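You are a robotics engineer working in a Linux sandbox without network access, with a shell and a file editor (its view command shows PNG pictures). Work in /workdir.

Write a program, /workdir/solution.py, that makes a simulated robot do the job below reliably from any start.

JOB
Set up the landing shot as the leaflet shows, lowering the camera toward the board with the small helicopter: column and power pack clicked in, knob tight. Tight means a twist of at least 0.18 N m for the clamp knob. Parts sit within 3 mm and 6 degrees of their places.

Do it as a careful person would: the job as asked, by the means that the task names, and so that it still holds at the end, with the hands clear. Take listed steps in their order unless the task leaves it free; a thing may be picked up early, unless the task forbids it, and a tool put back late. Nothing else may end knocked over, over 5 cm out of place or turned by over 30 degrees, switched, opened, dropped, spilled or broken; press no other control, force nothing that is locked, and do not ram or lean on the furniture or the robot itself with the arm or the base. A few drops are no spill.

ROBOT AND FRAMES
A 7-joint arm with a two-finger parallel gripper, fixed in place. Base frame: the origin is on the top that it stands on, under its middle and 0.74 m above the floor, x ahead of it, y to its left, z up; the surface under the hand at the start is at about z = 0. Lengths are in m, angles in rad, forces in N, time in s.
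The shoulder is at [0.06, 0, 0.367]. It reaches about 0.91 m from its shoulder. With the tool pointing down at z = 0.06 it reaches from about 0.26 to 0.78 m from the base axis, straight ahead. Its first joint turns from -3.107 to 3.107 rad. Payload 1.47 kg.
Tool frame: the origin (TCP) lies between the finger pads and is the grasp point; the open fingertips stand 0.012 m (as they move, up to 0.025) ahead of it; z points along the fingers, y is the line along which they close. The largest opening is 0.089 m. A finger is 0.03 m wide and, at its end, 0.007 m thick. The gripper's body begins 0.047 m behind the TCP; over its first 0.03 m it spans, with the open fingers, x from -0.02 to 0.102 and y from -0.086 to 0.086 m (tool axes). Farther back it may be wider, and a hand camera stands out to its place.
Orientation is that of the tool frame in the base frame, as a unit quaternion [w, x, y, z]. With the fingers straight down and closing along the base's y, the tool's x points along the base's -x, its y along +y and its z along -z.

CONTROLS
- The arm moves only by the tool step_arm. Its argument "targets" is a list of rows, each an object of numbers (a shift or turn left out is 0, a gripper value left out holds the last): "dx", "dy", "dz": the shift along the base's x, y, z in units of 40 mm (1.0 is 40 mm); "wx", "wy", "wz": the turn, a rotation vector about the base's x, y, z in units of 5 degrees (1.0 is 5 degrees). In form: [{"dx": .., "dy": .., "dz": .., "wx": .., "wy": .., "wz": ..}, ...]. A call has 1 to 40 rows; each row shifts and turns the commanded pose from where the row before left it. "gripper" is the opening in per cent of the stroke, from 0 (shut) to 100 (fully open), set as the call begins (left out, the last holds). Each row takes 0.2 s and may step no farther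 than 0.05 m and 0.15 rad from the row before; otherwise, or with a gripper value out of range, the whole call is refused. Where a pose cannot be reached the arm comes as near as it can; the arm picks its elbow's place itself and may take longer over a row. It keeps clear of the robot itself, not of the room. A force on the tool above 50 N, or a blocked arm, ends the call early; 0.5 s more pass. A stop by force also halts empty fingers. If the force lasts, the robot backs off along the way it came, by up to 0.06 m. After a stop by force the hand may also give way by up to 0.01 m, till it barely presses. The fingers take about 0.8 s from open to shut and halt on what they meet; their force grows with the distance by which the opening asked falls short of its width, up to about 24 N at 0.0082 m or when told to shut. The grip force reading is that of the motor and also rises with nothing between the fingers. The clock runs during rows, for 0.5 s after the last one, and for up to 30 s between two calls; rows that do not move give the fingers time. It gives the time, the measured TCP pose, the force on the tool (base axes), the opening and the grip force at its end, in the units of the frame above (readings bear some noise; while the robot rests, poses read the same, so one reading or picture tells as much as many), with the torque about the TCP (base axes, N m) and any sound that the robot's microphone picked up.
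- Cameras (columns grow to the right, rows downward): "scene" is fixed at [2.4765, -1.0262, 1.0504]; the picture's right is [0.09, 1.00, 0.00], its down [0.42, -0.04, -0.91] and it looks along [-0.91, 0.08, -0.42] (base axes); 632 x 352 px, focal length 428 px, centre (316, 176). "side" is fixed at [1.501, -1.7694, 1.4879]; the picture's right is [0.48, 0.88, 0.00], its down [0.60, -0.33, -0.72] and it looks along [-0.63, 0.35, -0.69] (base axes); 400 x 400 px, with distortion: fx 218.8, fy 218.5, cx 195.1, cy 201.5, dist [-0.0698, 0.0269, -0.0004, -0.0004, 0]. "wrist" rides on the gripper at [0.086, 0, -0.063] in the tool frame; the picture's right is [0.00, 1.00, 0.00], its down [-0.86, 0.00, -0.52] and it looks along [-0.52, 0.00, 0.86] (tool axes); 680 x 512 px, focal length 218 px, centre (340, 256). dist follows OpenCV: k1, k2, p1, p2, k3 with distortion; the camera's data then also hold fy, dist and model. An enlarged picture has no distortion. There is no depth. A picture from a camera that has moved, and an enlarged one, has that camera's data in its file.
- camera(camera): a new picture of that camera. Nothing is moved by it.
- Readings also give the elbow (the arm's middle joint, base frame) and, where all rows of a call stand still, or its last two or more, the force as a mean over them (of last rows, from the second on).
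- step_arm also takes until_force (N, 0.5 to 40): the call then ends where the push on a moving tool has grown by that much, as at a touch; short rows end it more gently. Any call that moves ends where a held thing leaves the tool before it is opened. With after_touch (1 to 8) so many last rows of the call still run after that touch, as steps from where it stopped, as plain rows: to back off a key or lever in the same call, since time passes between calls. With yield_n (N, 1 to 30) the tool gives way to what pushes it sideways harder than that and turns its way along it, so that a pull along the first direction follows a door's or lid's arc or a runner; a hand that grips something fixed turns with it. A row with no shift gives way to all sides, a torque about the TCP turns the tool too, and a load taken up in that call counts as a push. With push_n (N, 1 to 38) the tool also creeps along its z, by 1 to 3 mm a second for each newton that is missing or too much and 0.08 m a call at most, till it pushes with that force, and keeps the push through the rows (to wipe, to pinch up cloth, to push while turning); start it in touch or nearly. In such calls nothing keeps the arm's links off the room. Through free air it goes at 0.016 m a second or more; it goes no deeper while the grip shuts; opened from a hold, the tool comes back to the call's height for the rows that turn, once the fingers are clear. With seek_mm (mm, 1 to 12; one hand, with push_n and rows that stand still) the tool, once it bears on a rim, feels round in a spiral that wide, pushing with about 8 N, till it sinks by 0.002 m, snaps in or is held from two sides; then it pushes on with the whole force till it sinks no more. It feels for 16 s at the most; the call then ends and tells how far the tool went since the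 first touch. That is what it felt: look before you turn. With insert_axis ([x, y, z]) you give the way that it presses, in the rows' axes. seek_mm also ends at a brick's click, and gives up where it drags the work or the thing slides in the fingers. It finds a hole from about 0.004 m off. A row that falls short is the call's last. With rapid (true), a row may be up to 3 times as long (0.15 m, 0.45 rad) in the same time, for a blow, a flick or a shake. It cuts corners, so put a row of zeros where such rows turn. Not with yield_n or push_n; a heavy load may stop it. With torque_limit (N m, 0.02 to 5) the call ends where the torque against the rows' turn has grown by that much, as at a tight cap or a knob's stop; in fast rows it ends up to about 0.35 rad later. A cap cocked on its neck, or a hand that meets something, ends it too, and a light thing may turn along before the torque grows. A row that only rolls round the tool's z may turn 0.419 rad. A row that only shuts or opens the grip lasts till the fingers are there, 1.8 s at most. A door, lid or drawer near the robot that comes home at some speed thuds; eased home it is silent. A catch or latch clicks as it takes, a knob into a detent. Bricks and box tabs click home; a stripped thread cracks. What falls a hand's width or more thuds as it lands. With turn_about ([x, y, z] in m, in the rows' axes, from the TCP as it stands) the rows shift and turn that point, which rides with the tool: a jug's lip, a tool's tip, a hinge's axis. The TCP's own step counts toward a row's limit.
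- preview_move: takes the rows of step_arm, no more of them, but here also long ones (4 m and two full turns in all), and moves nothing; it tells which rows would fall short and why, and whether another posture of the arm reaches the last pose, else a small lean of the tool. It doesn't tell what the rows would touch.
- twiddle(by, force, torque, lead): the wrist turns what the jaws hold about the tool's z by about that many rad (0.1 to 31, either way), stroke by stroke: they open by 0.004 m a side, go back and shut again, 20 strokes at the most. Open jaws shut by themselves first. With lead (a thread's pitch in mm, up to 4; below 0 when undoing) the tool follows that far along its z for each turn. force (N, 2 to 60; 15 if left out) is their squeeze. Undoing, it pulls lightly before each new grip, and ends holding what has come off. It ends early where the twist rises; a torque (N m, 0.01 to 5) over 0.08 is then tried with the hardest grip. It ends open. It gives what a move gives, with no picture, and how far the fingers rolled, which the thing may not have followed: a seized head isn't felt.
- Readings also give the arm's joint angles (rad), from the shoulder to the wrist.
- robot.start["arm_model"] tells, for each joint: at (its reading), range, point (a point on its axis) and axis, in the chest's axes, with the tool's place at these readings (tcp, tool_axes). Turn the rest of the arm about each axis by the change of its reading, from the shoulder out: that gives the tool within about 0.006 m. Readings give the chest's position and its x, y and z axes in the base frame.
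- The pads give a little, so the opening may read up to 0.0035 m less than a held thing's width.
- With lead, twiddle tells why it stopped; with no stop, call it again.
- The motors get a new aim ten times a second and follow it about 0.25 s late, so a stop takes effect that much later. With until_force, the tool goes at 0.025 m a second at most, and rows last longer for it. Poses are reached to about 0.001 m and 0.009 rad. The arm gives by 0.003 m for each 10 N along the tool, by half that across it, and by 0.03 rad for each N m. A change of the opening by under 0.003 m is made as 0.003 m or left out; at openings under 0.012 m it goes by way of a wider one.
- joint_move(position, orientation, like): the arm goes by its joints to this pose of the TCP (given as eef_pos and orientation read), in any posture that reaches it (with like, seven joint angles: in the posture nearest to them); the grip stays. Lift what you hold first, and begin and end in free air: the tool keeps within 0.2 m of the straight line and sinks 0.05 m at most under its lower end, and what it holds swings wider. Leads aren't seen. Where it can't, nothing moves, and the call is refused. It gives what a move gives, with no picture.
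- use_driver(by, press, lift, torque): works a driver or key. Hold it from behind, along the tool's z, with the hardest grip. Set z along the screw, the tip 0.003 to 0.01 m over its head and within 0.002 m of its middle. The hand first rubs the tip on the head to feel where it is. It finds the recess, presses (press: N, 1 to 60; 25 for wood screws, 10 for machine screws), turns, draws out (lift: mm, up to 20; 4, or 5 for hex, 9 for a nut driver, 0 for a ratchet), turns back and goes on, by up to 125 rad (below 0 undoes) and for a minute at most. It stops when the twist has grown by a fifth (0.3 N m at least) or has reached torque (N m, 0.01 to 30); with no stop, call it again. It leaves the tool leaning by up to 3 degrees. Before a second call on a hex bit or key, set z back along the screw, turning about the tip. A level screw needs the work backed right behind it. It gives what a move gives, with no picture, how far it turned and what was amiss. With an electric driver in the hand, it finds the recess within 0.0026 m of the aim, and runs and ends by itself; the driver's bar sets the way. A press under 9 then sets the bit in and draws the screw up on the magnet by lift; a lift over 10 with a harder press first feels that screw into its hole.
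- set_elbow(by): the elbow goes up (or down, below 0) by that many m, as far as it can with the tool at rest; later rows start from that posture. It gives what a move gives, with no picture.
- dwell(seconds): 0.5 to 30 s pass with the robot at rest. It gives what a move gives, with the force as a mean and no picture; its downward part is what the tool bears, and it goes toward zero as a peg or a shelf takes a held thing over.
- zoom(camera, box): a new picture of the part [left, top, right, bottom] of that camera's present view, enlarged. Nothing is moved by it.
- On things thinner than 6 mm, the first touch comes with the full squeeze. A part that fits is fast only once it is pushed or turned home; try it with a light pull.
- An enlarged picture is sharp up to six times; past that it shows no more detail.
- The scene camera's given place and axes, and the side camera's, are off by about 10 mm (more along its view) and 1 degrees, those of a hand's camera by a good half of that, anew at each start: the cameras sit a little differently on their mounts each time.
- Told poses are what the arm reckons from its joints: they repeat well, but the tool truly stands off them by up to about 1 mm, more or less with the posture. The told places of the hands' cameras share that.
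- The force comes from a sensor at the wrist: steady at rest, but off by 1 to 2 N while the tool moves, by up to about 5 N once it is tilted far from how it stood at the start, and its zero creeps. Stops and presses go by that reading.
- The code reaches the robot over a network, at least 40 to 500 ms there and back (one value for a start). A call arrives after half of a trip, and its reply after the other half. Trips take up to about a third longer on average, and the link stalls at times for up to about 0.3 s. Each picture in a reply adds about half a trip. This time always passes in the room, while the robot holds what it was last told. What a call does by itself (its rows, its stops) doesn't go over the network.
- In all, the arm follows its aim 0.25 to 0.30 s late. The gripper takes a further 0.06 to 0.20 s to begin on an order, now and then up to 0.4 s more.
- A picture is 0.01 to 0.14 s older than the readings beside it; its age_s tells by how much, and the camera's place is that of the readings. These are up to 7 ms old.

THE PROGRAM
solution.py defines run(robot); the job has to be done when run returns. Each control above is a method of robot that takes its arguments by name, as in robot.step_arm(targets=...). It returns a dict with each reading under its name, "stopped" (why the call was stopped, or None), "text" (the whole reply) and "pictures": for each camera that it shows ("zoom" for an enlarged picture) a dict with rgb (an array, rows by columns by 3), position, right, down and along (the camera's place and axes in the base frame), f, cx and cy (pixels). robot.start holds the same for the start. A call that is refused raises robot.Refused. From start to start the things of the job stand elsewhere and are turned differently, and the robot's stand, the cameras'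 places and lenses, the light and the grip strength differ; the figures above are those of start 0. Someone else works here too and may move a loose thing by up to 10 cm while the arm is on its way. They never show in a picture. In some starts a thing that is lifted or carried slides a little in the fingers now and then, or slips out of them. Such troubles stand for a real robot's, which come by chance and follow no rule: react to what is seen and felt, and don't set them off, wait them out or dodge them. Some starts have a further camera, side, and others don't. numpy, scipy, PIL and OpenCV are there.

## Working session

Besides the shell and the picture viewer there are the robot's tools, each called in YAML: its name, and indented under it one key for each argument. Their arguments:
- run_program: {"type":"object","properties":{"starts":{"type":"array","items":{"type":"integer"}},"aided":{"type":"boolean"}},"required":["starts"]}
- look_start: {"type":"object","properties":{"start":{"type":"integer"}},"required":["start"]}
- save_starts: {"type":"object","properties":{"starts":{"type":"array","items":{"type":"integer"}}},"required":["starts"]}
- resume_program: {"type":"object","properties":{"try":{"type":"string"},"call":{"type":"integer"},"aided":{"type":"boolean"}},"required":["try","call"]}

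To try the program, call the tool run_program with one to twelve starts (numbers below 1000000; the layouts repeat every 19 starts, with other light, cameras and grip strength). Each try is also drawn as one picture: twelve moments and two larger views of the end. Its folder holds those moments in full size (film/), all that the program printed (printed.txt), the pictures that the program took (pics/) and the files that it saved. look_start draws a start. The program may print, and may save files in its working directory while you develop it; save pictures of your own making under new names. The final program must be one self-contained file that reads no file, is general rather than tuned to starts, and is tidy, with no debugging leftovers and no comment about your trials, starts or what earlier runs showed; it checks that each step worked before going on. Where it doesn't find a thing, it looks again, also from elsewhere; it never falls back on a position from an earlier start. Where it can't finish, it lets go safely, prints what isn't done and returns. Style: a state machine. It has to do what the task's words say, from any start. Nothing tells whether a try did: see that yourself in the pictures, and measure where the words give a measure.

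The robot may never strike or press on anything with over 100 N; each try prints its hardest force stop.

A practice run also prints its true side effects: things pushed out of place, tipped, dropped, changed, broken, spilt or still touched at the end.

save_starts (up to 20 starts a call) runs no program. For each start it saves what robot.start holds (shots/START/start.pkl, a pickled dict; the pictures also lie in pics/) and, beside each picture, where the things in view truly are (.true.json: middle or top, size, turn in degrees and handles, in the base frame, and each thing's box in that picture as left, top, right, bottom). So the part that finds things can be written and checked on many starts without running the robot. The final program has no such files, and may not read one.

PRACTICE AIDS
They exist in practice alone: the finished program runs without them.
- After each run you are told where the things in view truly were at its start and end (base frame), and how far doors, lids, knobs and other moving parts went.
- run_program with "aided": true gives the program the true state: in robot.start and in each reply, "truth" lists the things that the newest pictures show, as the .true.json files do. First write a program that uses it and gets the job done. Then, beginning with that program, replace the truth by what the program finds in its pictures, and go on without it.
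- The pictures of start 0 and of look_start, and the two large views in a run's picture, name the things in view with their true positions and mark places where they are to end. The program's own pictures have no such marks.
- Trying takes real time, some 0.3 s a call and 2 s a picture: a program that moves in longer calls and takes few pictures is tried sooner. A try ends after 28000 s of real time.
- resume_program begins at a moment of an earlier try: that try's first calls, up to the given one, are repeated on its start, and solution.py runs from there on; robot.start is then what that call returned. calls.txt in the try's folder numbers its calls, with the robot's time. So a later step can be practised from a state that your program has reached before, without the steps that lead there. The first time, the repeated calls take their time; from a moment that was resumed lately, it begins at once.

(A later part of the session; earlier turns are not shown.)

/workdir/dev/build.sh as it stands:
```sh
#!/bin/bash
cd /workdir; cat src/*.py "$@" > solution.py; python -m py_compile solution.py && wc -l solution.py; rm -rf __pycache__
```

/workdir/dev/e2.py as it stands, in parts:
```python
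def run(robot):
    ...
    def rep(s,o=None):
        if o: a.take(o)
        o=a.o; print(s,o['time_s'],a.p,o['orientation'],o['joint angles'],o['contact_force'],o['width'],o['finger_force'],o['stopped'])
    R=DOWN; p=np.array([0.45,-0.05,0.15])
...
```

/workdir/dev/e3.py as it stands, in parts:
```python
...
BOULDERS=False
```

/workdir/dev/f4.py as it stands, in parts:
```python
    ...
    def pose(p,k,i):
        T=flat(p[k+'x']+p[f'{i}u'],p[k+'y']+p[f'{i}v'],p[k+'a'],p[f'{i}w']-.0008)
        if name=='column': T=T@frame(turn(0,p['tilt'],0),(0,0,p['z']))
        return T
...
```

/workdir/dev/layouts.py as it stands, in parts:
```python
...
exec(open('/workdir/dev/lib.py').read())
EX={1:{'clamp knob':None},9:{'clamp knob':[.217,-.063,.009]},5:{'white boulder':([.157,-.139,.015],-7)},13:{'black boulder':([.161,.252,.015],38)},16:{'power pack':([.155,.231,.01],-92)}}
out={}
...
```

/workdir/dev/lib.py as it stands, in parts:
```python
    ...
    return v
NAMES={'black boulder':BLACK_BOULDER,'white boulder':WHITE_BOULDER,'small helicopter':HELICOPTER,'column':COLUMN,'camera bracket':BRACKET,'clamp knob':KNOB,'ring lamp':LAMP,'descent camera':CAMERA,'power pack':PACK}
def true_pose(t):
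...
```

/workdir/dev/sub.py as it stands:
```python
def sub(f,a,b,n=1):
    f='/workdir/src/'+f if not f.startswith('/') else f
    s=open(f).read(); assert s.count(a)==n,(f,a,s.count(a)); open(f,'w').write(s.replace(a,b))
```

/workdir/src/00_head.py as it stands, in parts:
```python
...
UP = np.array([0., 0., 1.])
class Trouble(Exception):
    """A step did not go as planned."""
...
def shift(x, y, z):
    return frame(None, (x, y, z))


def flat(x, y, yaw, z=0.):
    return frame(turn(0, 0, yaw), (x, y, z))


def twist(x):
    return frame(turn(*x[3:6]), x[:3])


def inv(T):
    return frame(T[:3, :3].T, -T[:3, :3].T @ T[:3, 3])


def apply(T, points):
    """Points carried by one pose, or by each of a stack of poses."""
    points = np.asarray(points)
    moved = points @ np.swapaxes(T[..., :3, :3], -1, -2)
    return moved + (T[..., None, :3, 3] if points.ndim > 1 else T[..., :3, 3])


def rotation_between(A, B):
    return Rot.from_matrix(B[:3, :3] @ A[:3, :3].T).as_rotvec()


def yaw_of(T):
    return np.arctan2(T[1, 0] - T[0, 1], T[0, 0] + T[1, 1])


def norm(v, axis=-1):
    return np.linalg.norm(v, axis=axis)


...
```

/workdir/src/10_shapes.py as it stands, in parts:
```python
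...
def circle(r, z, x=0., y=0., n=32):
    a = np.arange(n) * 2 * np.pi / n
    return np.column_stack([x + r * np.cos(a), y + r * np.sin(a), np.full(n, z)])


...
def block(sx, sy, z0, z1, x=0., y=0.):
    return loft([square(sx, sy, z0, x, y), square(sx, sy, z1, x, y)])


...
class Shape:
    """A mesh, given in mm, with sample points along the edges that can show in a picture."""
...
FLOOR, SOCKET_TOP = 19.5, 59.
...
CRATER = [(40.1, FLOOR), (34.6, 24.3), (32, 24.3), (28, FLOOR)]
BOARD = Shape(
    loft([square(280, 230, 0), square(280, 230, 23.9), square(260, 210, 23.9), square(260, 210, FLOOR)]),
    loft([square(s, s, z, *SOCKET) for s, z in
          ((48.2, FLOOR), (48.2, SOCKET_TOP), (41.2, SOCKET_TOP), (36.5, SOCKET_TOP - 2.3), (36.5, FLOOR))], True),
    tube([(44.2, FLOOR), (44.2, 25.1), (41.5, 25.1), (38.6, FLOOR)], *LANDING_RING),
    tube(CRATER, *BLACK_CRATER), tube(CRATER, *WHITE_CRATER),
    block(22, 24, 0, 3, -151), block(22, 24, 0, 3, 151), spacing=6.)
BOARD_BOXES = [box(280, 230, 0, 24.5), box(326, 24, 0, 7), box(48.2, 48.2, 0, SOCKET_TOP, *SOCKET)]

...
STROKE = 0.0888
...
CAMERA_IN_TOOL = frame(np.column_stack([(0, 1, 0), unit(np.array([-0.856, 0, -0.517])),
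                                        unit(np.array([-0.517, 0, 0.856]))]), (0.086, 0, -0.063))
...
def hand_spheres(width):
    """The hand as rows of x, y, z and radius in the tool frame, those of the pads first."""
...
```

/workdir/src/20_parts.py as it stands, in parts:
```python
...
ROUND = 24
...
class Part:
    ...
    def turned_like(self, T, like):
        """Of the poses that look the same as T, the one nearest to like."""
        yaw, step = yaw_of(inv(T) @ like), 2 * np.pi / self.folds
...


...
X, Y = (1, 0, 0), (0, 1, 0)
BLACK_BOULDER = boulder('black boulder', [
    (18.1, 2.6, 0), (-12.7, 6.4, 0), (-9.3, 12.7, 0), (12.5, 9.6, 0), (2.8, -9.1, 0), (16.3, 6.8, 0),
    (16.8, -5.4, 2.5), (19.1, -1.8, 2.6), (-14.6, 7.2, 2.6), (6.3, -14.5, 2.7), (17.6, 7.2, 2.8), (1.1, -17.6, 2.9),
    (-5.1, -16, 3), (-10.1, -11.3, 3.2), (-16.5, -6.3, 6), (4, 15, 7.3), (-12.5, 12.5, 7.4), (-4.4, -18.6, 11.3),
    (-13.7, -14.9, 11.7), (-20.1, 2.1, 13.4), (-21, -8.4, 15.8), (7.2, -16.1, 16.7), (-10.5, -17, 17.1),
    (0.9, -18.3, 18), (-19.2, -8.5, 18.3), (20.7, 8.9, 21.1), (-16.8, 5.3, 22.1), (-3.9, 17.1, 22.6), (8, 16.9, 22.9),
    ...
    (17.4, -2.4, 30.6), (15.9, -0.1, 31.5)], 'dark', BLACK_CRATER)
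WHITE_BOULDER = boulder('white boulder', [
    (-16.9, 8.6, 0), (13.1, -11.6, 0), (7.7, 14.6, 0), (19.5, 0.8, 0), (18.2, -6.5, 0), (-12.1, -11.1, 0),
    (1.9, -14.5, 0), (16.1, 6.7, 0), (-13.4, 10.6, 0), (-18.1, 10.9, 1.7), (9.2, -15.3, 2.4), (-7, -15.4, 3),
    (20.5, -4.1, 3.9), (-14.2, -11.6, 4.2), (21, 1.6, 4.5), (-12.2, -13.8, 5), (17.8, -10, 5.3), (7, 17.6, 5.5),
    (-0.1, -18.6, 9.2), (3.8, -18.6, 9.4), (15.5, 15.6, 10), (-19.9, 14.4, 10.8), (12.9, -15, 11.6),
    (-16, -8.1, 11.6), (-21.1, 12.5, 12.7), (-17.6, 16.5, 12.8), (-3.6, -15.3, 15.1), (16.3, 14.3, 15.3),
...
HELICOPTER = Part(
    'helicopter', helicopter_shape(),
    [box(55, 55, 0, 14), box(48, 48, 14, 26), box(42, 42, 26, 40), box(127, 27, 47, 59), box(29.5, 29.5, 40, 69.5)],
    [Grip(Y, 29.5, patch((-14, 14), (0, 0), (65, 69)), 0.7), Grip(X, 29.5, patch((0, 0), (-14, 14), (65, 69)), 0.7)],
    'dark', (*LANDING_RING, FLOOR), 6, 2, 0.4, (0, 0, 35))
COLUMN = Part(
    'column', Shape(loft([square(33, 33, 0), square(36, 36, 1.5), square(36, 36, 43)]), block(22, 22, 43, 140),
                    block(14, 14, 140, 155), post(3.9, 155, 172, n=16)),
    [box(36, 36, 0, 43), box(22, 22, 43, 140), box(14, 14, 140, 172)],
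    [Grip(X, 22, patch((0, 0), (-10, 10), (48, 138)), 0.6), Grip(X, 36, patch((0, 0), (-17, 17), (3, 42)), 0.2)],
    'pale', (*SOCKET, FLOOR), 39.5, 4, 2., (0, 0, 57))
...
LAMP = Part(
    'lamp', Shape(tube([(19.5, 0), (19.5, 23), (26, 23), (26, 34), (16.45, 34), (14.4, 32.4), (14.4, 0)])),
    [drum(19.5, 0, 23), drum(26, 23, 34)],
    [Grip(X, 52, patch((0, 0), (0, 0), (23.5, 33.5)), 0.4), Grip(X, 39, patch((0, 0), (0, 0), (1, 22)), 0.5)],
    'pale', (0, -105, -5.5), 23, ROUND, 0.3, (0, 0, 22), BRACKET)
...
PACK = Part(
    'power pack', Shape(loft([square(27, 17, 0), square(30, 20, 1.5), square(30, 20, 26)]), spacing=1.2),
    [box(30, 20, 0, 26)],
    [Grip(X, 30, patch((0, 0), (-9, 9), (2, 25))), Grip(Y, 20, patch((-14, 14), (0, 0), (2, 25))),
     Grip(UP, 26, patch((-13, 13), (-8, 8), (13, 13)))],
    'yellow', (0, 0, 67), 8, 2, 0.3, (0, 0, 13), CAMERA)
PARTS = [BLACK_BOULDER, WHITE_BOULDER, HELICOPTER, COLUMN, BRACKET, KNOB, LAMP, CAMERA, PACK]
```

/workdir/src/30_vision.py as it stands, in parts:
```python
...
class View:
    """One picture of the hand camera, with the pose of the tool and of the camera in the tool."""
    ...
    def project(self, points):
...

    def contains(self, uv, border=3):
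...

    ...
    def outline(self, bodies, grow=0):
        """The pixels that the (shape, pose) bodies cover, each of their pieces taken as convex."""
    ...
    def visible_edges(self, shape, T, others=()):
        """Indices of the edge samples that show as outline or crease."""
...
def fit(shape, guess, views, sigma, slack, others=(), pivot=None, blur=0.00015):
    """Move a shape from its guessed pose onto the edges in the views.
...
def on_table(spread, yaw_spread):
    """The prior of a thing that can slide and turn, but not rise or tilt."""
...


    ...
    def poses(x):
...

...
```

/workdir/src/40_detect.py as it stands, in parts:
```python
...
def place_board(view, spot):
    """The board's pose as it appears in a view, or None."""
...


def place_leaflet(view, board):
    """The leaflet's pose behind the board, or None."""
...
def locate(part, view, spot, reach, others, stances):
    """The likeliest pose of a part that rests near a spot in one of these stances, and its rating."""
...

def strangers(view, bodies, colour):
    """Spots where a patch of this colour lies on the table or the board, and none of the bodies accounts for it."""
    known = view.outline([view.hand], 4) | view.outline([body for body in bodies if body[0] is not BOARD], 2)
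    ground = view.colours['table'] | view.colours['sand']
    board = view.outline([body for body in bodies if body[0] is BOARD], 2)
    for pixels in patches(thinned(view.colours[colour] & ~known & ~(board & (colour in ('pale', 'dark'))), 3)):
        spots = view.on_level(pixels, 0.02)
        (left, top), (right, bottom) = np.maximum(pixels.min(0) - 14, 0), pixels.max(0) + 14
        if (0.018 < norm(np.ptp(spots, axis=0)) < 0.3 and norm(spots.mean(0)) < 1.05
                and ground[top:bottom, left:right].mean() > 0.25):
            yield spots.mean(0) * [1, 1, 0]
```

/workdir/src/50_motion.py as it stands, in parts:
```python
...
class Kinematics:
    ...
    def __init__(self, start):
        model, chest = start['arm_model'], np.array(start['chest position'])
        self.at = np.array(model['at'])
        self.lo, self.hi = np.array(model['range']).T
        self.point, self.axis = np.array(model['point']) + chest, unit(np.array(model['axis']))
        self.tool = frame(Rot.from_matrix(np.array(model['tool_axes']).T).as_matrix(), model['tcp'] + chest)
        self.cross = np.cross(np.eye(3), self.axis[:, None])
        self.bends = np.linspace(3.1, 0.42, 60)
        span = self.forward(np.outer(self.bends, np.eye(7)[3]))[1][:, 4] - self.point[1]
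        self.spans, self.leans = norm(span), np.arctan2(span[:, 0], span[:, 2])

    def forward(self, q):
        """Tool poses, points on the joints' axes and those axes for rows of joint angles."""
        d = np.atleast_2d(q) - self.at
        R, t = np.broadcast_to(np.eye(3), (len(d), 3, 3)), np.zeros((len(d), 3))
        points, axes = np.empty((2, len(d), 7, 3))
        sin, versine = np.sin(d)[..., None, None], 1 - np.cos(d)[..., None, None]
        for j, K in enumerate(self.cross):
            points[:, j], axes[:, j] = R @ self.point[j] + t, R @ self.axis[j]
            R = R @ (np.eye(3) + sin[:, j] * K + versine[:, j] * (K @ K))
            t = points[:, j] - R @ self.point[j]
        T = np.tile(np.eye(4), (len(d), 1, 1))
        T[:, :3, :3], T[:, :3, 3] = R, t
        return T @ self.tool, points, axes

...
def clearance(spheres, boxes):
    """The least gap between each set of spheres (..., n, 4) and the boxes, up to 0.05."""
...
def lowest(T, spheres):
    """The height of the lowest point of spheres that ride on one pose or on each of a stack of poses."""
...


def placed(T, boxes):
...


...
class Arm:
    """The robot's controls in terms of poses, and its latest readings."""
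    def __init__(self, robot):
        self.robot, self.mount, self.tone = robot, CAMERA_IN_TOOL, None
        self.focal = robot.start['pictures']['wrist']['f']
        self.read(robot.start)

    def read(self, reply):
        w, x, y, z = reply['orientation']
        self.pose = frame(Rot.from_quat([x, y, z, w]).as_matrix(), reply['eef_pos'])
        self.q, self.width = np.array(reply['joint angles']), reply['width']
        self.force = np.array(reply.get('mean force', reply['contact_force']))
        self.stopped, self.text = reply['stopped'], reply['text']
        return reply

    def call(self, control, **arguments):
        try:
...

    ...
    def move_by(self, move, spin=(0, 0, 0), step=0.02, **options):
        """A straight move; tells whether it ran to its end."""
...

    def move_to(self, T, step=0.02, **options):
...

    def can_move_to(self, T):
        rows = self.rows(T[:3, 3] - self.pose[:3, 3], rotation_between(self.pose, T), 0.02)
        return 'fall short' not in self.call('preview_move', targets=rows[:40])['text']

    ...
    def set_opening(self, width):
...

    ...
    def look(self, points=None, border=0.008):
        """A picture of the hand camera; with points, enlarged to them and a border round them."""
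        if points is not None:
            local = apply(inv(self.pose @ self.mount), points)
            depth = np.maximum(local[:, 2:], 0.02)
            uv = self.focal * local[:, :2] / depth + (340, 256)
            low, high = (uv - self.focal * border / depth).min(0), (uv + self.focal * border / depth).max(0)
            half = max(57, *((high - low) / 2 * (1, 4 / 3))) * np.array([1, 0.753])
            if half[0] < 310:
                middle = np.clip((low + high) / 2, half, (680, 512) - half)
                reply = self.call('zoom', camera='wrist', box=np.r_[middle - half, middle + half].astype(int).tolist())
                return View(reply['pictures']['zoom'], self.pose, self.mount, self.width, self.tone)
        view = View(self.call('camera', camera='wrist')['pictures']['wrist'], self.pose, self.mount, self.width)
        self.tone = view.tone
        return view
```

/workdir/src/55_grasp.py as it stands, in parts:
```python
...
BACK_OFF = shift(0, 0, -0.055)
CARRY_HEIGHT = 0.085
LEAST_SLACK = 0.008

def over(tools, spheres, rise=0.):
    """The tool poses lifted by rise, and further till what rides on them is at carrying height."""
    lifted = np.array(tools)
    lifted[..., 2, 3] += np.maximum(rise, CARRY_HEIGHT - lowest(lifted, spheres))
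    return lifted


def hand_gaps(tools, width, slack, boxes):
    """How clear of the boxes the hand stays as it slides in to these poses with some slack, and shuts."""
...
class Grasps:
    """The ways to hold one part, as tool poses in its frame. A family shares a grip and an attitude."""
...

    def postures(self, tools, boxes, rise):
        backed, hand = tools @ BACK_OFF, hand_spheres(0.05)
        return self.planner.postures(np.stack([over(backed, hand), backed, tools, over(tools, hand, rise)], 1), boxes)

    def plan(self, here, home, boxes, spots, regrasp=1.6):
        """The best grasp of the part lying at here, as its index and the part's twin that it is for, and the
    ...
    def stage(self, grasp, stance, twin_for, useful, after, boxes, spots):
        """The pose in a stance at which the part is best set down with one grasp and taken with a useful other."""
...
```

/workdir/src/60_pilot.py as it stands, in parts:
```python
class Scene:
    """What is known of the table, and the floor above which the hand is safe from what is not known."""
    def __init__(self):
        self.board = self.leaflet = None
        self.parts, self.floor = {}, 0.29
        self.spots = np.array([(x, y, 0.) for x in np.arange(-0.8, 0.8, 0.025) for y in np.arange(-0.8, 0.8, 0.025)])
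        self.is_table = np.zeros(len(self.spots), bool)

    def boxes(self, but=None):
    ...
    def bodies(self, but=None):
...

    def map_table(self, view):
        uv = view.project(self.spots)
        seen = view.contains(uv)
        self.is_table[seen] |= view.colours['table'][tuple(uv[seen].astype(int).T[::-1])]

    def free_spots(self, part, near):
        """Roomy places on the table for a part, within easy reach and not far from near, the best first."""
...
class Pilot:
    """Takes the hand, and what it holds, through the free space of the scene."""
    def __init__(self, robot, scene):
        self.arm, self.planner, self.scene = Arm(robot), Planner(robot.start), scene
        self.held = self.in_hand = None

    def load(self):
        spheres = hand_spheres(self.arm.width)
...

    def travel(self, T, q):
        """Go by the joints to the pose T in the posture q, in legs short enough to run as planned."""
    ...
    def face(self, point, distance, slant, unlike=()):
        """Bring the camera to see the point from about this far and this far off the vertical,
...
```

```bash
cd /workdir && python - <<'E'
exec(open('/workdir/dev/sub.py').read())
sub('55_grasp.py','''def over(tools, spheres, rise=0.):
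    """The tool poses lifted by rise, and further till what rides on them is at carrying height."""
    lifted = np.array(tools)
    lifted[..., 2, 3] += np.maximum(rise, CARRY_HEIGHT - lowest(lifted, spheres))
    return lifted
''','''def over(tools, spheres, rise=0., height=CARRY_HEIGHT):
    """The tool poses lifted by rise, and further till what rides on them is at this height."""
    lifted = np.array(tools)
    lifted[..., 2, 3] += np.maximum(rise, height - lowest(lifted, spheres))
    return lifted


def widest_opening(tool, width, boxes):
    """The roomiest opening round a part of this width with which the hand slides clear of the boxes."""
    for slack in (0.022, 0.016, 0.012):
        opening = min(width + slack, STROKE)
        if hand_gaps(tool[None], width, slack, boxes)[0] > 0.0025 and lowest(tool, hand_spheres(opening)) > 0.001:
            return opening
    return width + LEAST_SLACK
''')
sub('55_grasp.py','''    def postures(self, tools, boxes, rise):
        backed, hand = tools @ BACK_OFF, hand_spheres(0.05)
        return self.planner.postures(np.stack([over(backed, hand), backed, tools, over(tools, hand, rise)], 1), boxes)
''','''    def postures(self, tools, boxes, rise, order=1, near=None):
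        """Postures and costs for sliding in to these tool poses and lifting, or in the opposite order."""
        backed, hand = tools @ BACK_OFF, hand_spheres(0.05)
        track = [over(backed, hand), backed, tools, over(tools, hand, rise)]
        return self.planner.postures(np.stack(track[::order], 1), boxes, near)
''')
sub('50_motion.py',"        self.stopped, self.text = reply['stopped'], reply['text']\n        return reply\n","        self.stopped, self.text = reply['stopped'], reply['text']\n        self.clicks += 'click' in self.text\n")
sub('50_motion.py',"self.robot, self.mount, self.tone = robot, CAMERA_IN_TOOL, None","self.robot, self.mount, self.tone, self.clicks = robot, CAMERA_IN_TOOL, None, 0")
sub('50_motion.py','''    def can_move_to(self, T):''','''    def go_to(self, T, step=0.02, **options):
        """A straight move through what should be free air."""
        if not self.move_to(T, step, **options):
            raise Trouble(f'the arm was stopped: {self.stopped}')

    def can_move_to(self, T):''')
sub('60_pilot.py','''        self.parts, self.floor = {}, 0.29
''','''        self.parts, self.lost_at, self.floor = {}, {}, 0.29
''')
sub('60_pilot.py','''    def map_table(self, view):''','''    def home(self, part):
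        """Where the leaflet puts a part, going by where its bearer is."""
        return (self.board if part.bearer is None else self.parts[part.bearer]) @ part.seat

    def level(self, spot):
        """The height of what a thing at this spot rests on."""
        return FLOOR / 1000 if (np.abs(apply(inv(self.board), spot)[:2]) < BOARD_BOXES[0][1][:2]).all() else 0.

    def lose(self, part):
        self.lost_at[part] = apply(self.parts.pop(part), part.shape.middle)

    def missing(self):
        return [part for part in PARTS if part not in self.parts]

    def map_table(self, view):''')
sub('40_detect.py','''def strangers(''','''def has_left(part, T, view, others):
    """Whether a view shows mostly bare ground and few of a part's edges where it is thought to be."""
    inside = view.outline([(part.shape, T)])
    shown = inside & ~view.outline([view.hand] + [body for body in others if body[0] is not BOARD], 2)
    if not view.contains(view.project(apply(T, part.shape.v))).all() or shown.sum() < max(40, 0.7 * inside.sum()):
        return False
    return ((view.colours['table'] | view.colours['sand'])[shown].mean() > 0.6
            and fit(part.shape, T, [view], on_table(0.002, 0.03), 0.003, others, blur=part.blur)[1] < 0.45)


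def strangers(''')
E
cat > src/70_spotter.py <<'E'


LIKELY = 0.45


class Spotter:
    """Keeps the scene, and the pose of what the hand holds, true to what the hand camera sees."""

    def __init__(self, pilot):
        self.pilot, self.arm, self.scene = pilot, pilot.arm, pilot.scene

    def scan(self, thorough=False):
        """From one wide picture, forget the parts that have left their places and look for the missing ones."""
        scene, view = self.scene, self.arm.look()
        scene.map_table(view)
        for part, T in list(scene.parts.items()):
            if has_left(part, T, view, scene.bodies(part)):
                scene.lose(part)
        for colour in dict.fromkeys(part.colour for part in scene.missing()):
            for spot in list(strangers(view, scene.bodies(), colour))[:5]:
                wanted = [part for part in scene.missing() if part.colour == colour]
                taken = [b for part, T in scene.parts.items() for b in placed(T, part.boxes)]
                if wanted and clearance(np.array([[*spot[:2], 0.015, 0.]]), taken) > 0.002:
                    self.identify(wanted, spot + scene.level(spot) * UP, thorough)

    def identify(self, parts, spot, thorough):
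        """Enter in the scene the one of these parts that lies near a spot, if any does."""
        view, found = self.arm.look(spot[None] + 0.02 * UP, max(part.shape.radius for part in parts) + 0.045), []
        for part in parts:
            usual = part.stances[:2 if part in (COLUMN, PACK) else 1]
            stances = part.stances if thorough or part in self.pilot.handled else usual
            reach = 0.065 if part.shape.radius > 0.04 else 0.035
            found.append((*locate(part, view, spot, reach, self.scene.bodies(), stances), part))
        T, rated, part = max(found, key=lambda entry: entry[1])
        if rated > LIKELY:
            self.scene.parts[part] = T

    def relocate(self, part):
        """Measure a part anew where it was last seen, or forget it if it isn't about there."""
        old = self.scene.parts[part]
        spot = apply(old, part.shape.middle) * (1, 1, 0)
        view = self.arm.look(apply(old, part.shape.v), 0.02)
        T, rated = locate(part, view, spot, 0.02, self.scene.bodies(part), [shift(*-spot) @ old])
        if rated > LIKELY:
            self.scene.parts[part] = part.turned_like(T, old)
        else:
            self.scene.lose(part)

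    def measure_held(self, view):
        """Find how the held part sits between the fingers."""
        pilot, tool = self.pilot, self.arm.pose
        part, expected = pilot.held, tool @ pilot.in_hand
        rocking = 0.1 if part in BOULDERS else 0.008
        pivot, others = tool @ shift(0, 0, 0.008), self.scene.bodies()
        loose = np.array([0.006, 0.0004 + 0.01 * rocking, 0.006, rocking, 0.2, rocking])
        fits = [fit(part.shape, pivot @ twist(np.array(slid)) @ inv(pivot) @ expected, [view], loose, 0.006, others,
                    pivot, part.blur) for slid in SLIDES[:1]]
        if fits[0][1] < 0.7:
            fits += [fit(part.shape, pivot @ twist(np.array(slid)) @ inv(pivot) @ expected, [view], loose, 0.006,
                         others, pivot, part.blur) for slid in SLIDES[1:]]
        T, support = max(fits, key=lambda found: found[1] + 0.05 * (found is fits[0]))
        if support < 0.4:
            raise Trouble(f'the {part.name} does not show in the hand')
        if norm(apply(T, part.shape.v) - apply(expected, part.shape.v)).max() < 0.002:
            tight = np.minimum(loose, [0.0006, 1, 0.0006, 1, max(rocking, 0.015), 1])
            T = fit(part.shape, expected, [view], tight, 0.003, others, pivot, part.blur)[0]
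        pilot.in_hand = inv(tool) @ part.turned_like(T, expected)

    def measure_seat(self, part, view, extra=()):
        """Where a part's home appears in a view."""
        scene, bearer = self.scene, part.bearer
        shape, T = (BOARD_CLOSE, scene.board) if bearer is None else (bearer.shape, scene.parts[bearer])
        others = [body for body in scene.bodies(bearer) if body[0] is not BOARD] + list(extra)
        home = scene.home(part)
        sigma = np.array([0.002, 0.002, 0.0005, 0.002, 0.002, 0.003 if bearer in (None, LAMP) else 0.02])
        seen, support = fit(shape, T, [view], sigma, 0.004, others, shift(*home[:3, 3] + part.depth * UP))
        if support < 0.4:
            raise Trouble(f'the place of the {part.name} does not show')
        return flat(*(seen @ part.seat)[:2, 3], yaw_of(seen), (seen @ part.seat)[2, 3])
E
cat > src/90_job.py <<'E'


# ----------------------------------------------------------------- the job
LOOKOUTS = [(0.25, -0.1), (0, -0.25), (-0.25, -0.1), (0, 0), (0.33, 0.1), (-0.33, 0.1), (0.3, -0.3), (-0.3, -0.3)]
SEARCH_HEIGHT = 0.18
HOVER = 0.008
MOST_TROUBLES = 30


class Job:
    """The state machine: each state does one step, checks it and gives the next state."""

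    def __init__(self, robot):
        self.robot, self.scene = robot, Scene()
        self.pilot = Pilot(robot, self.scene)
        self.arm, self.spotter = self.pilot.arm, Spotter(self.pilot)
        self.grasps = {part: Grasps(part, self.pilot.planner) for part in PARTS}
        self.done, self.troubles = [], 0
        self.part = self.grasp = self.stage = self.goal = None

    def run(self, state):
        while state is not None:
            try:
                state = state()
            except Trouble as trouble:
                print(f'{state.__name__}: {trouble}')
                self.troubles += 1
                state = self.recover if self.troubles < MOST_TROUBLES else None

    # Getting to know the table
    def find_board(self):
        arm, tried = self.arm, []
        view = arm.look()
        for way in (0, 0.8, -0.8, 1.6, -1.6, 0.4, -0.4, None):
            spot, self.scene.board = find_board(view)
            if self.scene.board is not None:
                self.scene.floor = SEARCH_HEIGHT
                return self.calibrate
            if way is not None:
                self.pilot.face(apply(flat(0, 0, way), (0.48, 0, 0)) if spot is None else spot, 0.45, 0.3, tried[-2:])
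                tried.append(arm.pose)
                view = arm.look()
        raise Trouble('the board does not show')

    def calibrate(self):
        arm, scene, tried, views, seen = self.arm, self.scene, [], [], []
        for _ in range(10):
            self.pilot.face(scene.board[:3, 3], 0.3, 0.45, tried[-4:])
            tried.append(arm.pose)
            view = arm.look(apply(scene.board, BOARD.v), 0.03)
            T = place_board(view, scene.board[:3, 3] * (1, 1, 0))
            if T is not None:
                views.append(view)
                seen.append(fit(BOARD, T, [view], np.array([0.02] * 3 + [0.03] * 3), 0.003)[0])
            if len(views) >= 5:
                mount, board, miss = calibrate(views[-5:], seen[-5:], scene.board)
                if miss < 0.0015:
                    arm.mount, scene.board = mount, board
                    return self.find_leaflet
        raise Trouble('the views of the board disagree')

    def find_leaflet(self):
        scene, tried = self.scene, []
        for _ in range(4):
            self.pilot.face(apply(scene.board, (0, 0.2, 0.12)), 0.36, 0.8, tried)
            tried.append(self.arm.pose)
            scene.leaflet = place_leaflet(self.arm.look(), scene.board)
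            if scene.leaflet is not None:
                break
        return self.survey

    def survey(self):
        """Look over the table till every part is found, first where the lost ones were last."""
        scene, tried = self.scene, {}
        scene.floor = SEARCH_HEIGHT
        places = [scene.lost_at[part] * (1, 1, 0) for part in scene.missing() if part in scene.lost_at]
        places += [apply(scene.board, (*lookout, 0)) for lookout in LOOKOUTS]
        for thorough, (k, place) in itertools.product((False, True), enumerate(places)):
            if scene.missing():
                try:
                    self.pilot.face(place, 0.42, 0.2 + 0.3 * thorough, tried.get(k, ()))
                except Trouble:
                    continue
                tried[k] = [self.arm.pose]
                self.spotter.scan(thorough)
        if self.next_part() in scene.missing():
            raise Trouble(f'the {self.next_part().name} does not show')
        scene.floor = CARRY_HEIGHT
        return self.choose

    def next_part(self):
        return next((part for part in PARTS if part not in self.done), None)

    # Fetching a part
    def choose(self):
        """Plan how to take the next part."""
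        scene, part = self.scene, self.next_part()
        self.done = [other for other in self.done if other in scene.parts]
        self.part = part = self.next_part()
        if part is None:
            return self.inspect
        if part not in scene.parts:
            return self.survey
        here = scene.parts[part]
        self.grasp, twin, self.stage = self.grasps[part].plan(here, scene.home(part), scene.boxes(part),
                                                              scene.free_spots(part, here[:3, 3]))
        scene.parts[part] = here @ twin
        return self.approach

    def grasp_pose(self):
        return self.scene.parts[self.part] @ self.grasps[self.part].poses[self.grasp]

    def has_moved(self, planned):
        """Look at the part again; tells whether it is gone, or too far from where the plan had it."""
        part, scene = self.part, self.scene
        if part in scene.parts:
            self.spotter.relocate(part)
        return (part not in scene.parts or norm(self.grasp_pose()[:3, 3] - planned[:3, 3]) > 0.012
                or norm(rotation_between(self.grasp_pose(), planned)) > 0.2)

    def approach(self):
        """Go over the part and see that it and its neighbours are still there."""
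        part, scene, grasps, tool = self.part, self.scene, self.grasps[self.part], self.grasp_pose()
        width = grasps.widths[self.grasp]
        q, cost = grasps.postures(tool[None], scene.boxes(part), 0.06, near=self.arm.q)
        if np.isinf(cost[0]):
            raise Trouble(f'the {part.name} is out of reach')
        top = apply(scene.parts[part], part.shape.v)[:, 2].max()
        self.pilot.travel(over(tool @ BACK_OFF, hand_spheres(width), 0, max(CARRY_HEIGHT, top + 0.012)), q[0])
        self.arm.set_opening(min(width + 0.03, STROKE))
        self.spotter.scan()
        if self.has_moved(tool) or hand_gaps(self.grasp_pose()[None], width, LEAST_SLACK, scene.boxes(part))[0] < -0.001:
            return self.choose
        return self.pick

    def pick(self):
        """Slide in round the part, grip it and lift it."""
        arm, pilot, part, scene, tool = self.arm, self.pilot, self.part, self.scene, self.grasp_pose()
        width = self.grasps[part].widths[self.grasp]
        arm.set_opening(widest_opening(tool, width, scene.boxes(part)))
        arm.go_to(tool @ BACK_OFF)
        if self.has_moved(tool):
            pilot.rise()
            return self.choose
        tool = self.grasp_pose()
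        if not arm.can_move_to(tool):
            raise Trouble(f'the {part.name} is out of reach')
        arm.go_to(tool @ BACK_OFF)
        pilot.slide_to(tool)
        pilot.take(part)
        if abs(arm.width + 0.0015 - width) > 0.004:
            raise Trouble(f'the fingers missed the {part.name}')
        pilot.rise(0.03)
        return self.carry

    # Putting it in its place
    def carry(self):
        """Bring the part over its home, or over the place on the table where it is to be taken anew."""
        pilot, part, scene, grasps = self.pilot, self.part, self.scene, self.grasps[self.part]
        self.spotter.measure_held(self.arm.look(apply(self.arm.pose @ pilot.in_hand, part.shape.v)))
        goals = scene.home(part) @ part.twins if self.stage is None else self.stage[None]
        tools, rise = goals @ inv(pilot.in_hand), (part.depth if self.stage is None else 0.03) + 0.03
        q, cost = grasps.postures(tools, scene.boxes(), rise, -1, self.arm.q)
        gap = hand_gaps(tools, grasps.widths[self.grasp], LEAST_SLACK, scene.boxes())
        cost += np.where(gap > 0, 1.5 * np.maximum(0, 1 - gap / 0.009) ** 2, np.inf)
        best = cost.argmin()
        if np.isinf(cost[best]):
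            raise Trouble(f'the {part.name} can not be placed with this hold')
        self.goal = goals[best]
        pilot.travel(over(tools[best], pilot.load(), rise), q[best])
        return self.align if self.stage is None else self.set_down

    def set_down(self):
        """Stand the part on the table."""
        arm, pilot, part = self.arm, self.pilot, self.part
        self.spotter.measure_held(arm.look(apply(arm.pose @ pilot.in_hand, part.shape.v)))
        tool = self.goal @ inv(pilot.in_hand)
        arm.go_to(shift(0, 0, 0.03) @ tool)
        if pilot.lower(tool[2, 3]) > 0.004:
            raise Trouble(f'something is under the {part.name}')
        pilot.release(self.goal)
        return self.choose

    def align(self):
        """Hover over the seat, and line the part up with it by pictures that show both."""
        arm, pilot, part = self.arm, self.pilot, self.part
        for height in (0.03, HOVER, HOVER, HOVER):
            held = arm.pose @ pilot.in_hand
            seat = apply(self.goal, np.array(circle(0.03, part.depth, n=8)))
            view = arm.look(np.vstack([apply(held, part.shape.v), seat]))
            self.spotter.measure_held(view)
            home = self.spotter.measure_seat(part, view, [(part.shape, arm.pose @ pilot.in_hand)])
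            self.goal = part.turned_like(home, self.goal) if part.folds < ROUND else home @ flat(0, 0, yaw_of(self.goal) - yaw_of(home))
            tool = shift(0, 0, part.depth + HOVER) @ self.goal @ inv(pilot.in_hand)
            near = norm(tool[:3, 3] - arm.pose[:3, 3]) < 0.0012 and norm(rotation_between(tool, arm.pose)) < 0.015
            pilot.settle_at(tool)
            if near:
                break
        return self.seat

    def seat(self):
        """Feel the part down into its seat."""
        pilot, part = self.pilot, self.part
        level = (self.goal @ inv(pilot.in_hand))[2, 3]
        left = pilot.lower(level)
        return self.release

    def release(self):
        self.pilot.release(self.goal)
        return self.check

    def check(self):
        """See that the part sits as it should."""
        self.done.append(self.part)
        return self.choose

    def inspect(self):
        return None

    def recover(self):
        return None


def run(robot):
    job = Job(robot)
    job.run(job.find_board)
E
python - <<'E'
exec(open('/workdir/dev/sub.py').read())
sub('60_pilot.py',"        self.held = self.in_hand = None\n","        self.held = self.in_hand = None\n        self.handled = set()\n")
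open('/workdir/src/60_pilot.py','a').write('''
    def rise(self, least=0.):
        """Go straight up to carrying height."""
        self.arm.go_to(over(self.arm.pose, self.load(), least), 0.012)

    def settle_at(self, T):
        """A short free move, repeated if it ends a little off."""
        for _ in range(3):
            self.arm.go_to(T, 0.008)
            if norm(T[:3, 3] - self.arm.pose[:3, 3]) < 0.0003:
                break

    def slide_to(self, T):
        """Move the open hand in to a pose, minding any touch."""
        if not self.arm.move_to(T, 0.005, until_force=5) and not self.arm.move_to(T, 0.002, until_force=5):
            if norm(T[:3, 3] - self.arm.pose[:3, 3]) > 0.003:
                raise Trouble('the hand met something')
        elif norm(T[:3, 3] - self.arm.pose[:3, 3]) > 0.0007:
            self.arm.move_to(T, 0.002)

    def take(self, part):
        """Shut the fingers on a part, which centres it between them."""
        self.arm.set_opening(0)
        self.held, self.in_hand = part, inv(self.arm.pose) @ self.scene.parts.pop(part)
        self.handled.add(part)

    def lower(self, level):
        """Take the tool down till the held part touches; gives how far it then is above a level."""
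        arm = self.arm
        left = arm.pose[2, 3] - level
        arm.move_by(-(left + 0.004) * UP, step=0.002, until_force=3)
        return arm.pose[2, 3] - level

    def release(self, T):
        """Let go of the held part at the pose T, slide back from it and rise."""
        arm, part = self.arm, self.held
        arm.set_opening(widest_opening(arm.pose, arm.width + 0.0015, self.scene.boxes()))
        self.scene.parts[part], self.held = T, None
        arm.go_to(arm.pose @ BACK_OFF, 0.008)
        self.rise()
''')
sub('20_parts.py',"PARTS = [BLACK_BOULDER, WHITE_BOULDER, HELICOPTER,","BOULDERS = [BLACK_BOULDER, WHITE_BOULDER]\nPARTS = [*BOULDERS, HELICOPTER,")
sub('10_shapes.py','''BOARD = Shape(
''','''BOARD_SOLIDS = [
''')
sub('10_shapes.py',"block(22, 24, 0, 3, 151), spacing=6.)\n","block(22, 24, 0, 3, 151)]\nBOARD, BOARD_CLOSE = Shape(*BOARD_SOLIDS, spacing=6.), Shape(*BOARD_SOLIDS, spacing=2.)\n")
sub('70_spotter.py',"LIKELY = 0.45\n","LIKELY = 0.45\nSLIDES = [(x, 0, z, 0, a, 0) for x, z in ((0, 0), (0, 0.008), (0.008, 0.004), (-0.008, 0.004)) for a in (0, 0.2, -0.2)]\n")
E
grep -n "def fit" -A3 src/30_vision.py | head -5; cat runs/013_start0/calls.txt | head -8
```

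```text
116:def fit(shape, guess, views, sigma, slack, others=(), pivot=None, blur=0.00015):
117-    """Move a shape from its guessed pose onto the edges in the views.
118-
119-    sigma is the prior spread of the three shifts and turns about the pivot frame (by default the
1 1.3 s joint_move
2 3.9 s joint_move
3 4.2 s camera
4 6.0 s joint_move
5 6.3 s zoom
6 7.8 s joint_move
7 10.7 s joint_move
8 11.0 s zoom
```

```bash
cd /workdir && cat > dev/log.py <<'E'


# ---- dev logging
import pickle, time, functools, io, sys, traceback
np.set_printoptions(precision=1,suppress=True,linewidth=200)
DEV=dict(resume=None,stop=None,calls=0,t=0,truth={},n=0,state='')
NAMES={'black boulder':BLACK_BOULDER,'white boulder':WHITE_BOULDER,'small helicopter':HELICOPTER,'column':COLUMN,'camera bracket':BRACKET,'clamp knob':KNOB,'ring lamp':LAMP,'descent camera':CAMERA,'power pack':PACK}
_trace=open('trace.txt','w')
def log(*a): print(*a,file=_trace,flush=True)
def mm(v): return np.round(1000*np.asarray(v),1)
def dg(v): return np.round(np.degrees(v),1)
_call=Arm.call
def _c(self,control,**k):
    DEV['calls']+=1
    try: r=_call(self,control,**k)
    except Trouble as e: log('   REFUSED',e); raise
    tr=r.get('truth')
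    if tr:
        for t in (tr['things'] if isinstance(tr,dict) else tr):
            if t['name'] in NAMES: DEV['truth'][NAMES[t['name']]]=t
    if 'time_s' in r: DEV['t']=r['time_s']
    if 'eef_pos' in r and control not in('joint_move',) or r.get('stopped'):
        rows=k.get('targets',[]); tot=[40*sum(x.get(a,0) for x in rows) for a in('dx','dy','dz')]
        opt={a:(round(b,3) if isinstance(b,float) else b) for a,b in k.items() if a not in('targets','position','orientation','like')}
        known=('time_s','eef_pos','orientation','contact_force','ft_torque','width','finger_force','joint angles','elbow','chest','mean force','truth')
        extra=' | '.join(l for l in r['text'].split('\n') if not l.startswith(known))[:400]
        log('   #%d'%DEV['calls'],control,len(rows),np.array(tot),opt or '','->',mm(r['eef_pos']),'F',np.array(r.get('mean force',r['contact_force'])),'T',mm(r['ft_torque']),'w',mm(r['width']),extra)
    return r
Arm.call=_c
def draw(view,bodies,others=()):
    im=view.rgb.copy()
    for shape,T in bodies:
        idx=view.visible_edges(shape,T,[b for b in list(bodies)+list(others) if b[0] is not shape])
        for u,v in view.project(apply(T,shape.points[idx])): cv2.circle(im,(int(u*16),int(v*16)),16,(255,0,255),-1,cv2.LINE_AA,4)
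    return im
_look=Arm.look
def _l(self,*a,**k):
    v=_look(self,*a,**k); DEV['n']+=1; DEV['view']=v; DEV['drawn']=[]
    v.name='v%03d_%s'%(DEV['n'],DEV['state'])
    pickle.dump(dict(png=cv2.imencode('.jpg',v.rgb,[1,97])[1],f=v.f,cx=v.c[0]+.5,cy=v.c[1]+.5,tool=v.tool,mount=self.mount,width=self.width,tone=v.tone,truth=list(DEV['truth'].values())),open(v.name+'.pkl','wb'))
    return v
Arm.look=_l
def overlay(shape,T):
    v=DEV['view']; DEV['drawn'].append((shape,T)); cv2.imwrite(v.name+'.jpg',draw(v,DEV['drawn'])[...,::-1])
_fit=fit
def fit(*a,**k):
    r=_fit(*a,**k); DEV['fit']=r; DEV.setdefault('sup',[]).append(round(r[1],2)); return r
_locate=locate
def locate(part,*a,**k):
    T,r=_locate(part,*a,**k); t=DEV['truth'].get(part)
    log('  locate',DEV['view'].name,part.name,round(r,2),'' if T is None or not t else 'err %s'%mm(apply(T,part.shape.middle)-t['centre']))
    if r>LIKELY: overlay(part.shape,T)
    return T,r
_mh=Spotter.measure_held
def _m(self,view,*a,**k):
    p=self.pilot; old=p.arm.pose@p.in_hand; DEV['sup']=[]
    try: r=_mh(self,view,*a,**k)
    finally:
        new=p.arm.pose@p.in_hand; t=DEV['truth'].get(p.held)
        log('  held',view.name,'sup',DEV['sup'],'change',mm(new[:3,3]-old[:3,3]),dg(rotation_between(old,new)),'' if not t else 'err %s'%mm(apply(new,p.held.shape.middle)-t['centre']))
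        overlay(p.held.shape,new)
    return r
Spotter.measure_held=_m
_ms=Spotter.measure_seat
def _s(self,part,view,*a,**k):
    DEV['sup']=[]; old=self.scene.home(part)
    try: r=_ms(self,part,view,*a,**k)
    finally: overlay(BOARD_CLOSE if part.bearer is None else part.bearer.shape,DEV['fit'][0])
    log('  seat',view.name,'sup',DEV['sup'],'change',mm(r[:3,3]-old[:3,3]),dg(rotation_between(old,r))[2])
    return r
Spotter.measure_seat=_s
class _P(pickle.Pickler):
    def persistent_id(s,o): return o.name if isinstance(o,Part) else None
class _U(pickle.Unpickler):
    def persistent_load(s,n): return next(p for p in PARTS if p.name==n)
def _state(job):
    return dict(job={k:v for k,v in vars(job).items() if k not in('robot','scene','pilot','arm','spotter','grasps')},scene=vars(job.scene),
        pilot={k:v for k,v in vars(job.pilot).items() if k not in('arm','planner','scene')},arm=dict(mount=job.arm.mount,tone=job.arm.tone))
class Halt(BaseException): pass
def _wrap(f):
    @functools.wraps(f)
    def g(job):
        part=job.part.name.replace(' ','-') if job.part else ''
        DEV['state']=f.__name__+'_'+part
        _P(open('s%03d_%s.pk'%(DEV['calls'],DEV['state']),'wb')).dump(_state(job))
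        log('==',DEV['state'],'t',DEV['t'],'call',DEV['calls'],'cpu',round(time.process_time()))
        if DEV['stop'] and DEV['state'].startswith(DEV['stop']): raise Halt
        try: return f(job)
        except Trouble as e: log('  TROUBLE',e); raise
    return g
for _n in 'find_board calibrate find_leaflet survey choose approach pick carry set_down align seat click tighten press release check inspect recover give_up'.split():
    if hasattr(Job,_n): setattr(Job,_n,_wrap(getattr(Job,_n)))
def run(robot):
    job=Job(robot); state=job.find_board
    if DEV['resume']:
        name,data=DEV['resume']; import base64,zlib
        s=_U(io.BytesIO(zlib.decompress(base64.b64decode(data)))).load()
        vars(job).update(s['job']); vars(job.scene).update(s['scene']); vars(job.pilot).update(s['pilot']); vars(job.arm).update(s['arm'])
        DEV['calls']=int(name[1:].split('_')[0]); state=getattr(job,'_'.join(name.split('_')[1:-1]))
    try: job.run(state)
    except Halt: print('halted')
    except Exception: log(traceback.format_exc()); raise
    print('end t',DEV['t'],'calls',DEV['calls'],'cpu',round(time.process_time()),'troubles',job.troubles)
E
cat > dev/mk.sh <<'E'
#!/bin/bash
# mk.sh [stop-state|-] [state pickle] [extra.py]
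cd /workdir; rm -f /tmp/opt.py; touch /tmp/opt.py
[ -n "$1" ] && [ "$1" != - ] && echo "DEV['stop']='$1'" >> /tmp/opt.py
[ -n "$2" ] && [ "$2" != - ] && python -c "
import base64,zlib,os,sys
f='$2'; print('DEV[\"resume\"]=(%r,%r)'%(os.path.basename(f)[:-3],base64.b64encode(zlib.compress(open(f,'rb').read())).decode()))" >> /tmp/opt.py
dev/build.sh dev/log.py /tmp/opt.py $3
E
chmod +x dev/mk.sh; python - <<'E'
exec(open('/workdir/dev/sub.py').read())
sub('50_motion.py',"        self.focal = robot.start['pictures']['wrist']['f']\n","        self.focal = None\n")
sub('50_motion.py',"        view = View(self.call('camera', camera='wrist')['pictures']['wrist'], self.pose, self.mount, self.width)\n        self.tone = view.tone\n","        view = View(self.call('camera', camera='wrist')['pictures']['wrist'], self.pose, self.mount, self.width)\n        self.focal, self.tone = view.f, view.tone\n")
sub('/workdir/dev/log.py',"tone=job.arm.tone)","tone=job.arm.tone,focal=job.arm.focal)")
E
dev/mk.sh release_column
```

```text
1712 solution.py
```

run_program:
  starts: [1]
  aided: true

```text
start 1: the program ran to its end; ended at 190 s after 150 calls; force stops 0; side effects: ls column is still touched; picture: runs/014_start1/film.png
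truly, at the start (base frame, m): black boulder middle [0.238, 0.651, 0.015], turned -82.0 degrees; white boulder middle [0.068, 0.678, 0.015], turned -50.0 degrees; small helicopter middle [0.314, 0.625, 0.035], turned 100.0 degrees; camera bracket middle [0.365, 0.145, 0.009], turned -6.0 degrees; ring lamp middle [0.271, 0.205, 0.017], turned -102.0 degrees; descent camera middle [0.089, 0.302, 0.038], turned -51.0 degrees; column middle [0.098, 0.536, 0.015], turned 54.0 degrees; power pack middle [0.477, 0.21, 0.01], turned -63.0 degrees; camera rig leaflet middle [0.542, 0.511, 0.133], turned -97.0 degrees
truly, at the end (base frame, m): black boulder middle [0.25, 0.517, 0.033], turned -95.0 degrees; small helicopter middle [0.265, 0.43, 0.053], turned 90.0 degrees; camera bracket middle [0.365, 0.145, 0.009], turned -6.0 degrees; ring lamp middle [0.271, 0.205, 0.017], turned -102.0 degrees; descent camera middle [0.089, 0.302, 0.038], turned -51.0 degrees; column middle [0.37, 0.43, 0.14], turned -90.0 degrees; camera rig leaflet middle [0.542, 0.511, 0.133], turned -97.0 degrees
halted
end t 190.3 calls 150 cpu 27 troubles 0
```

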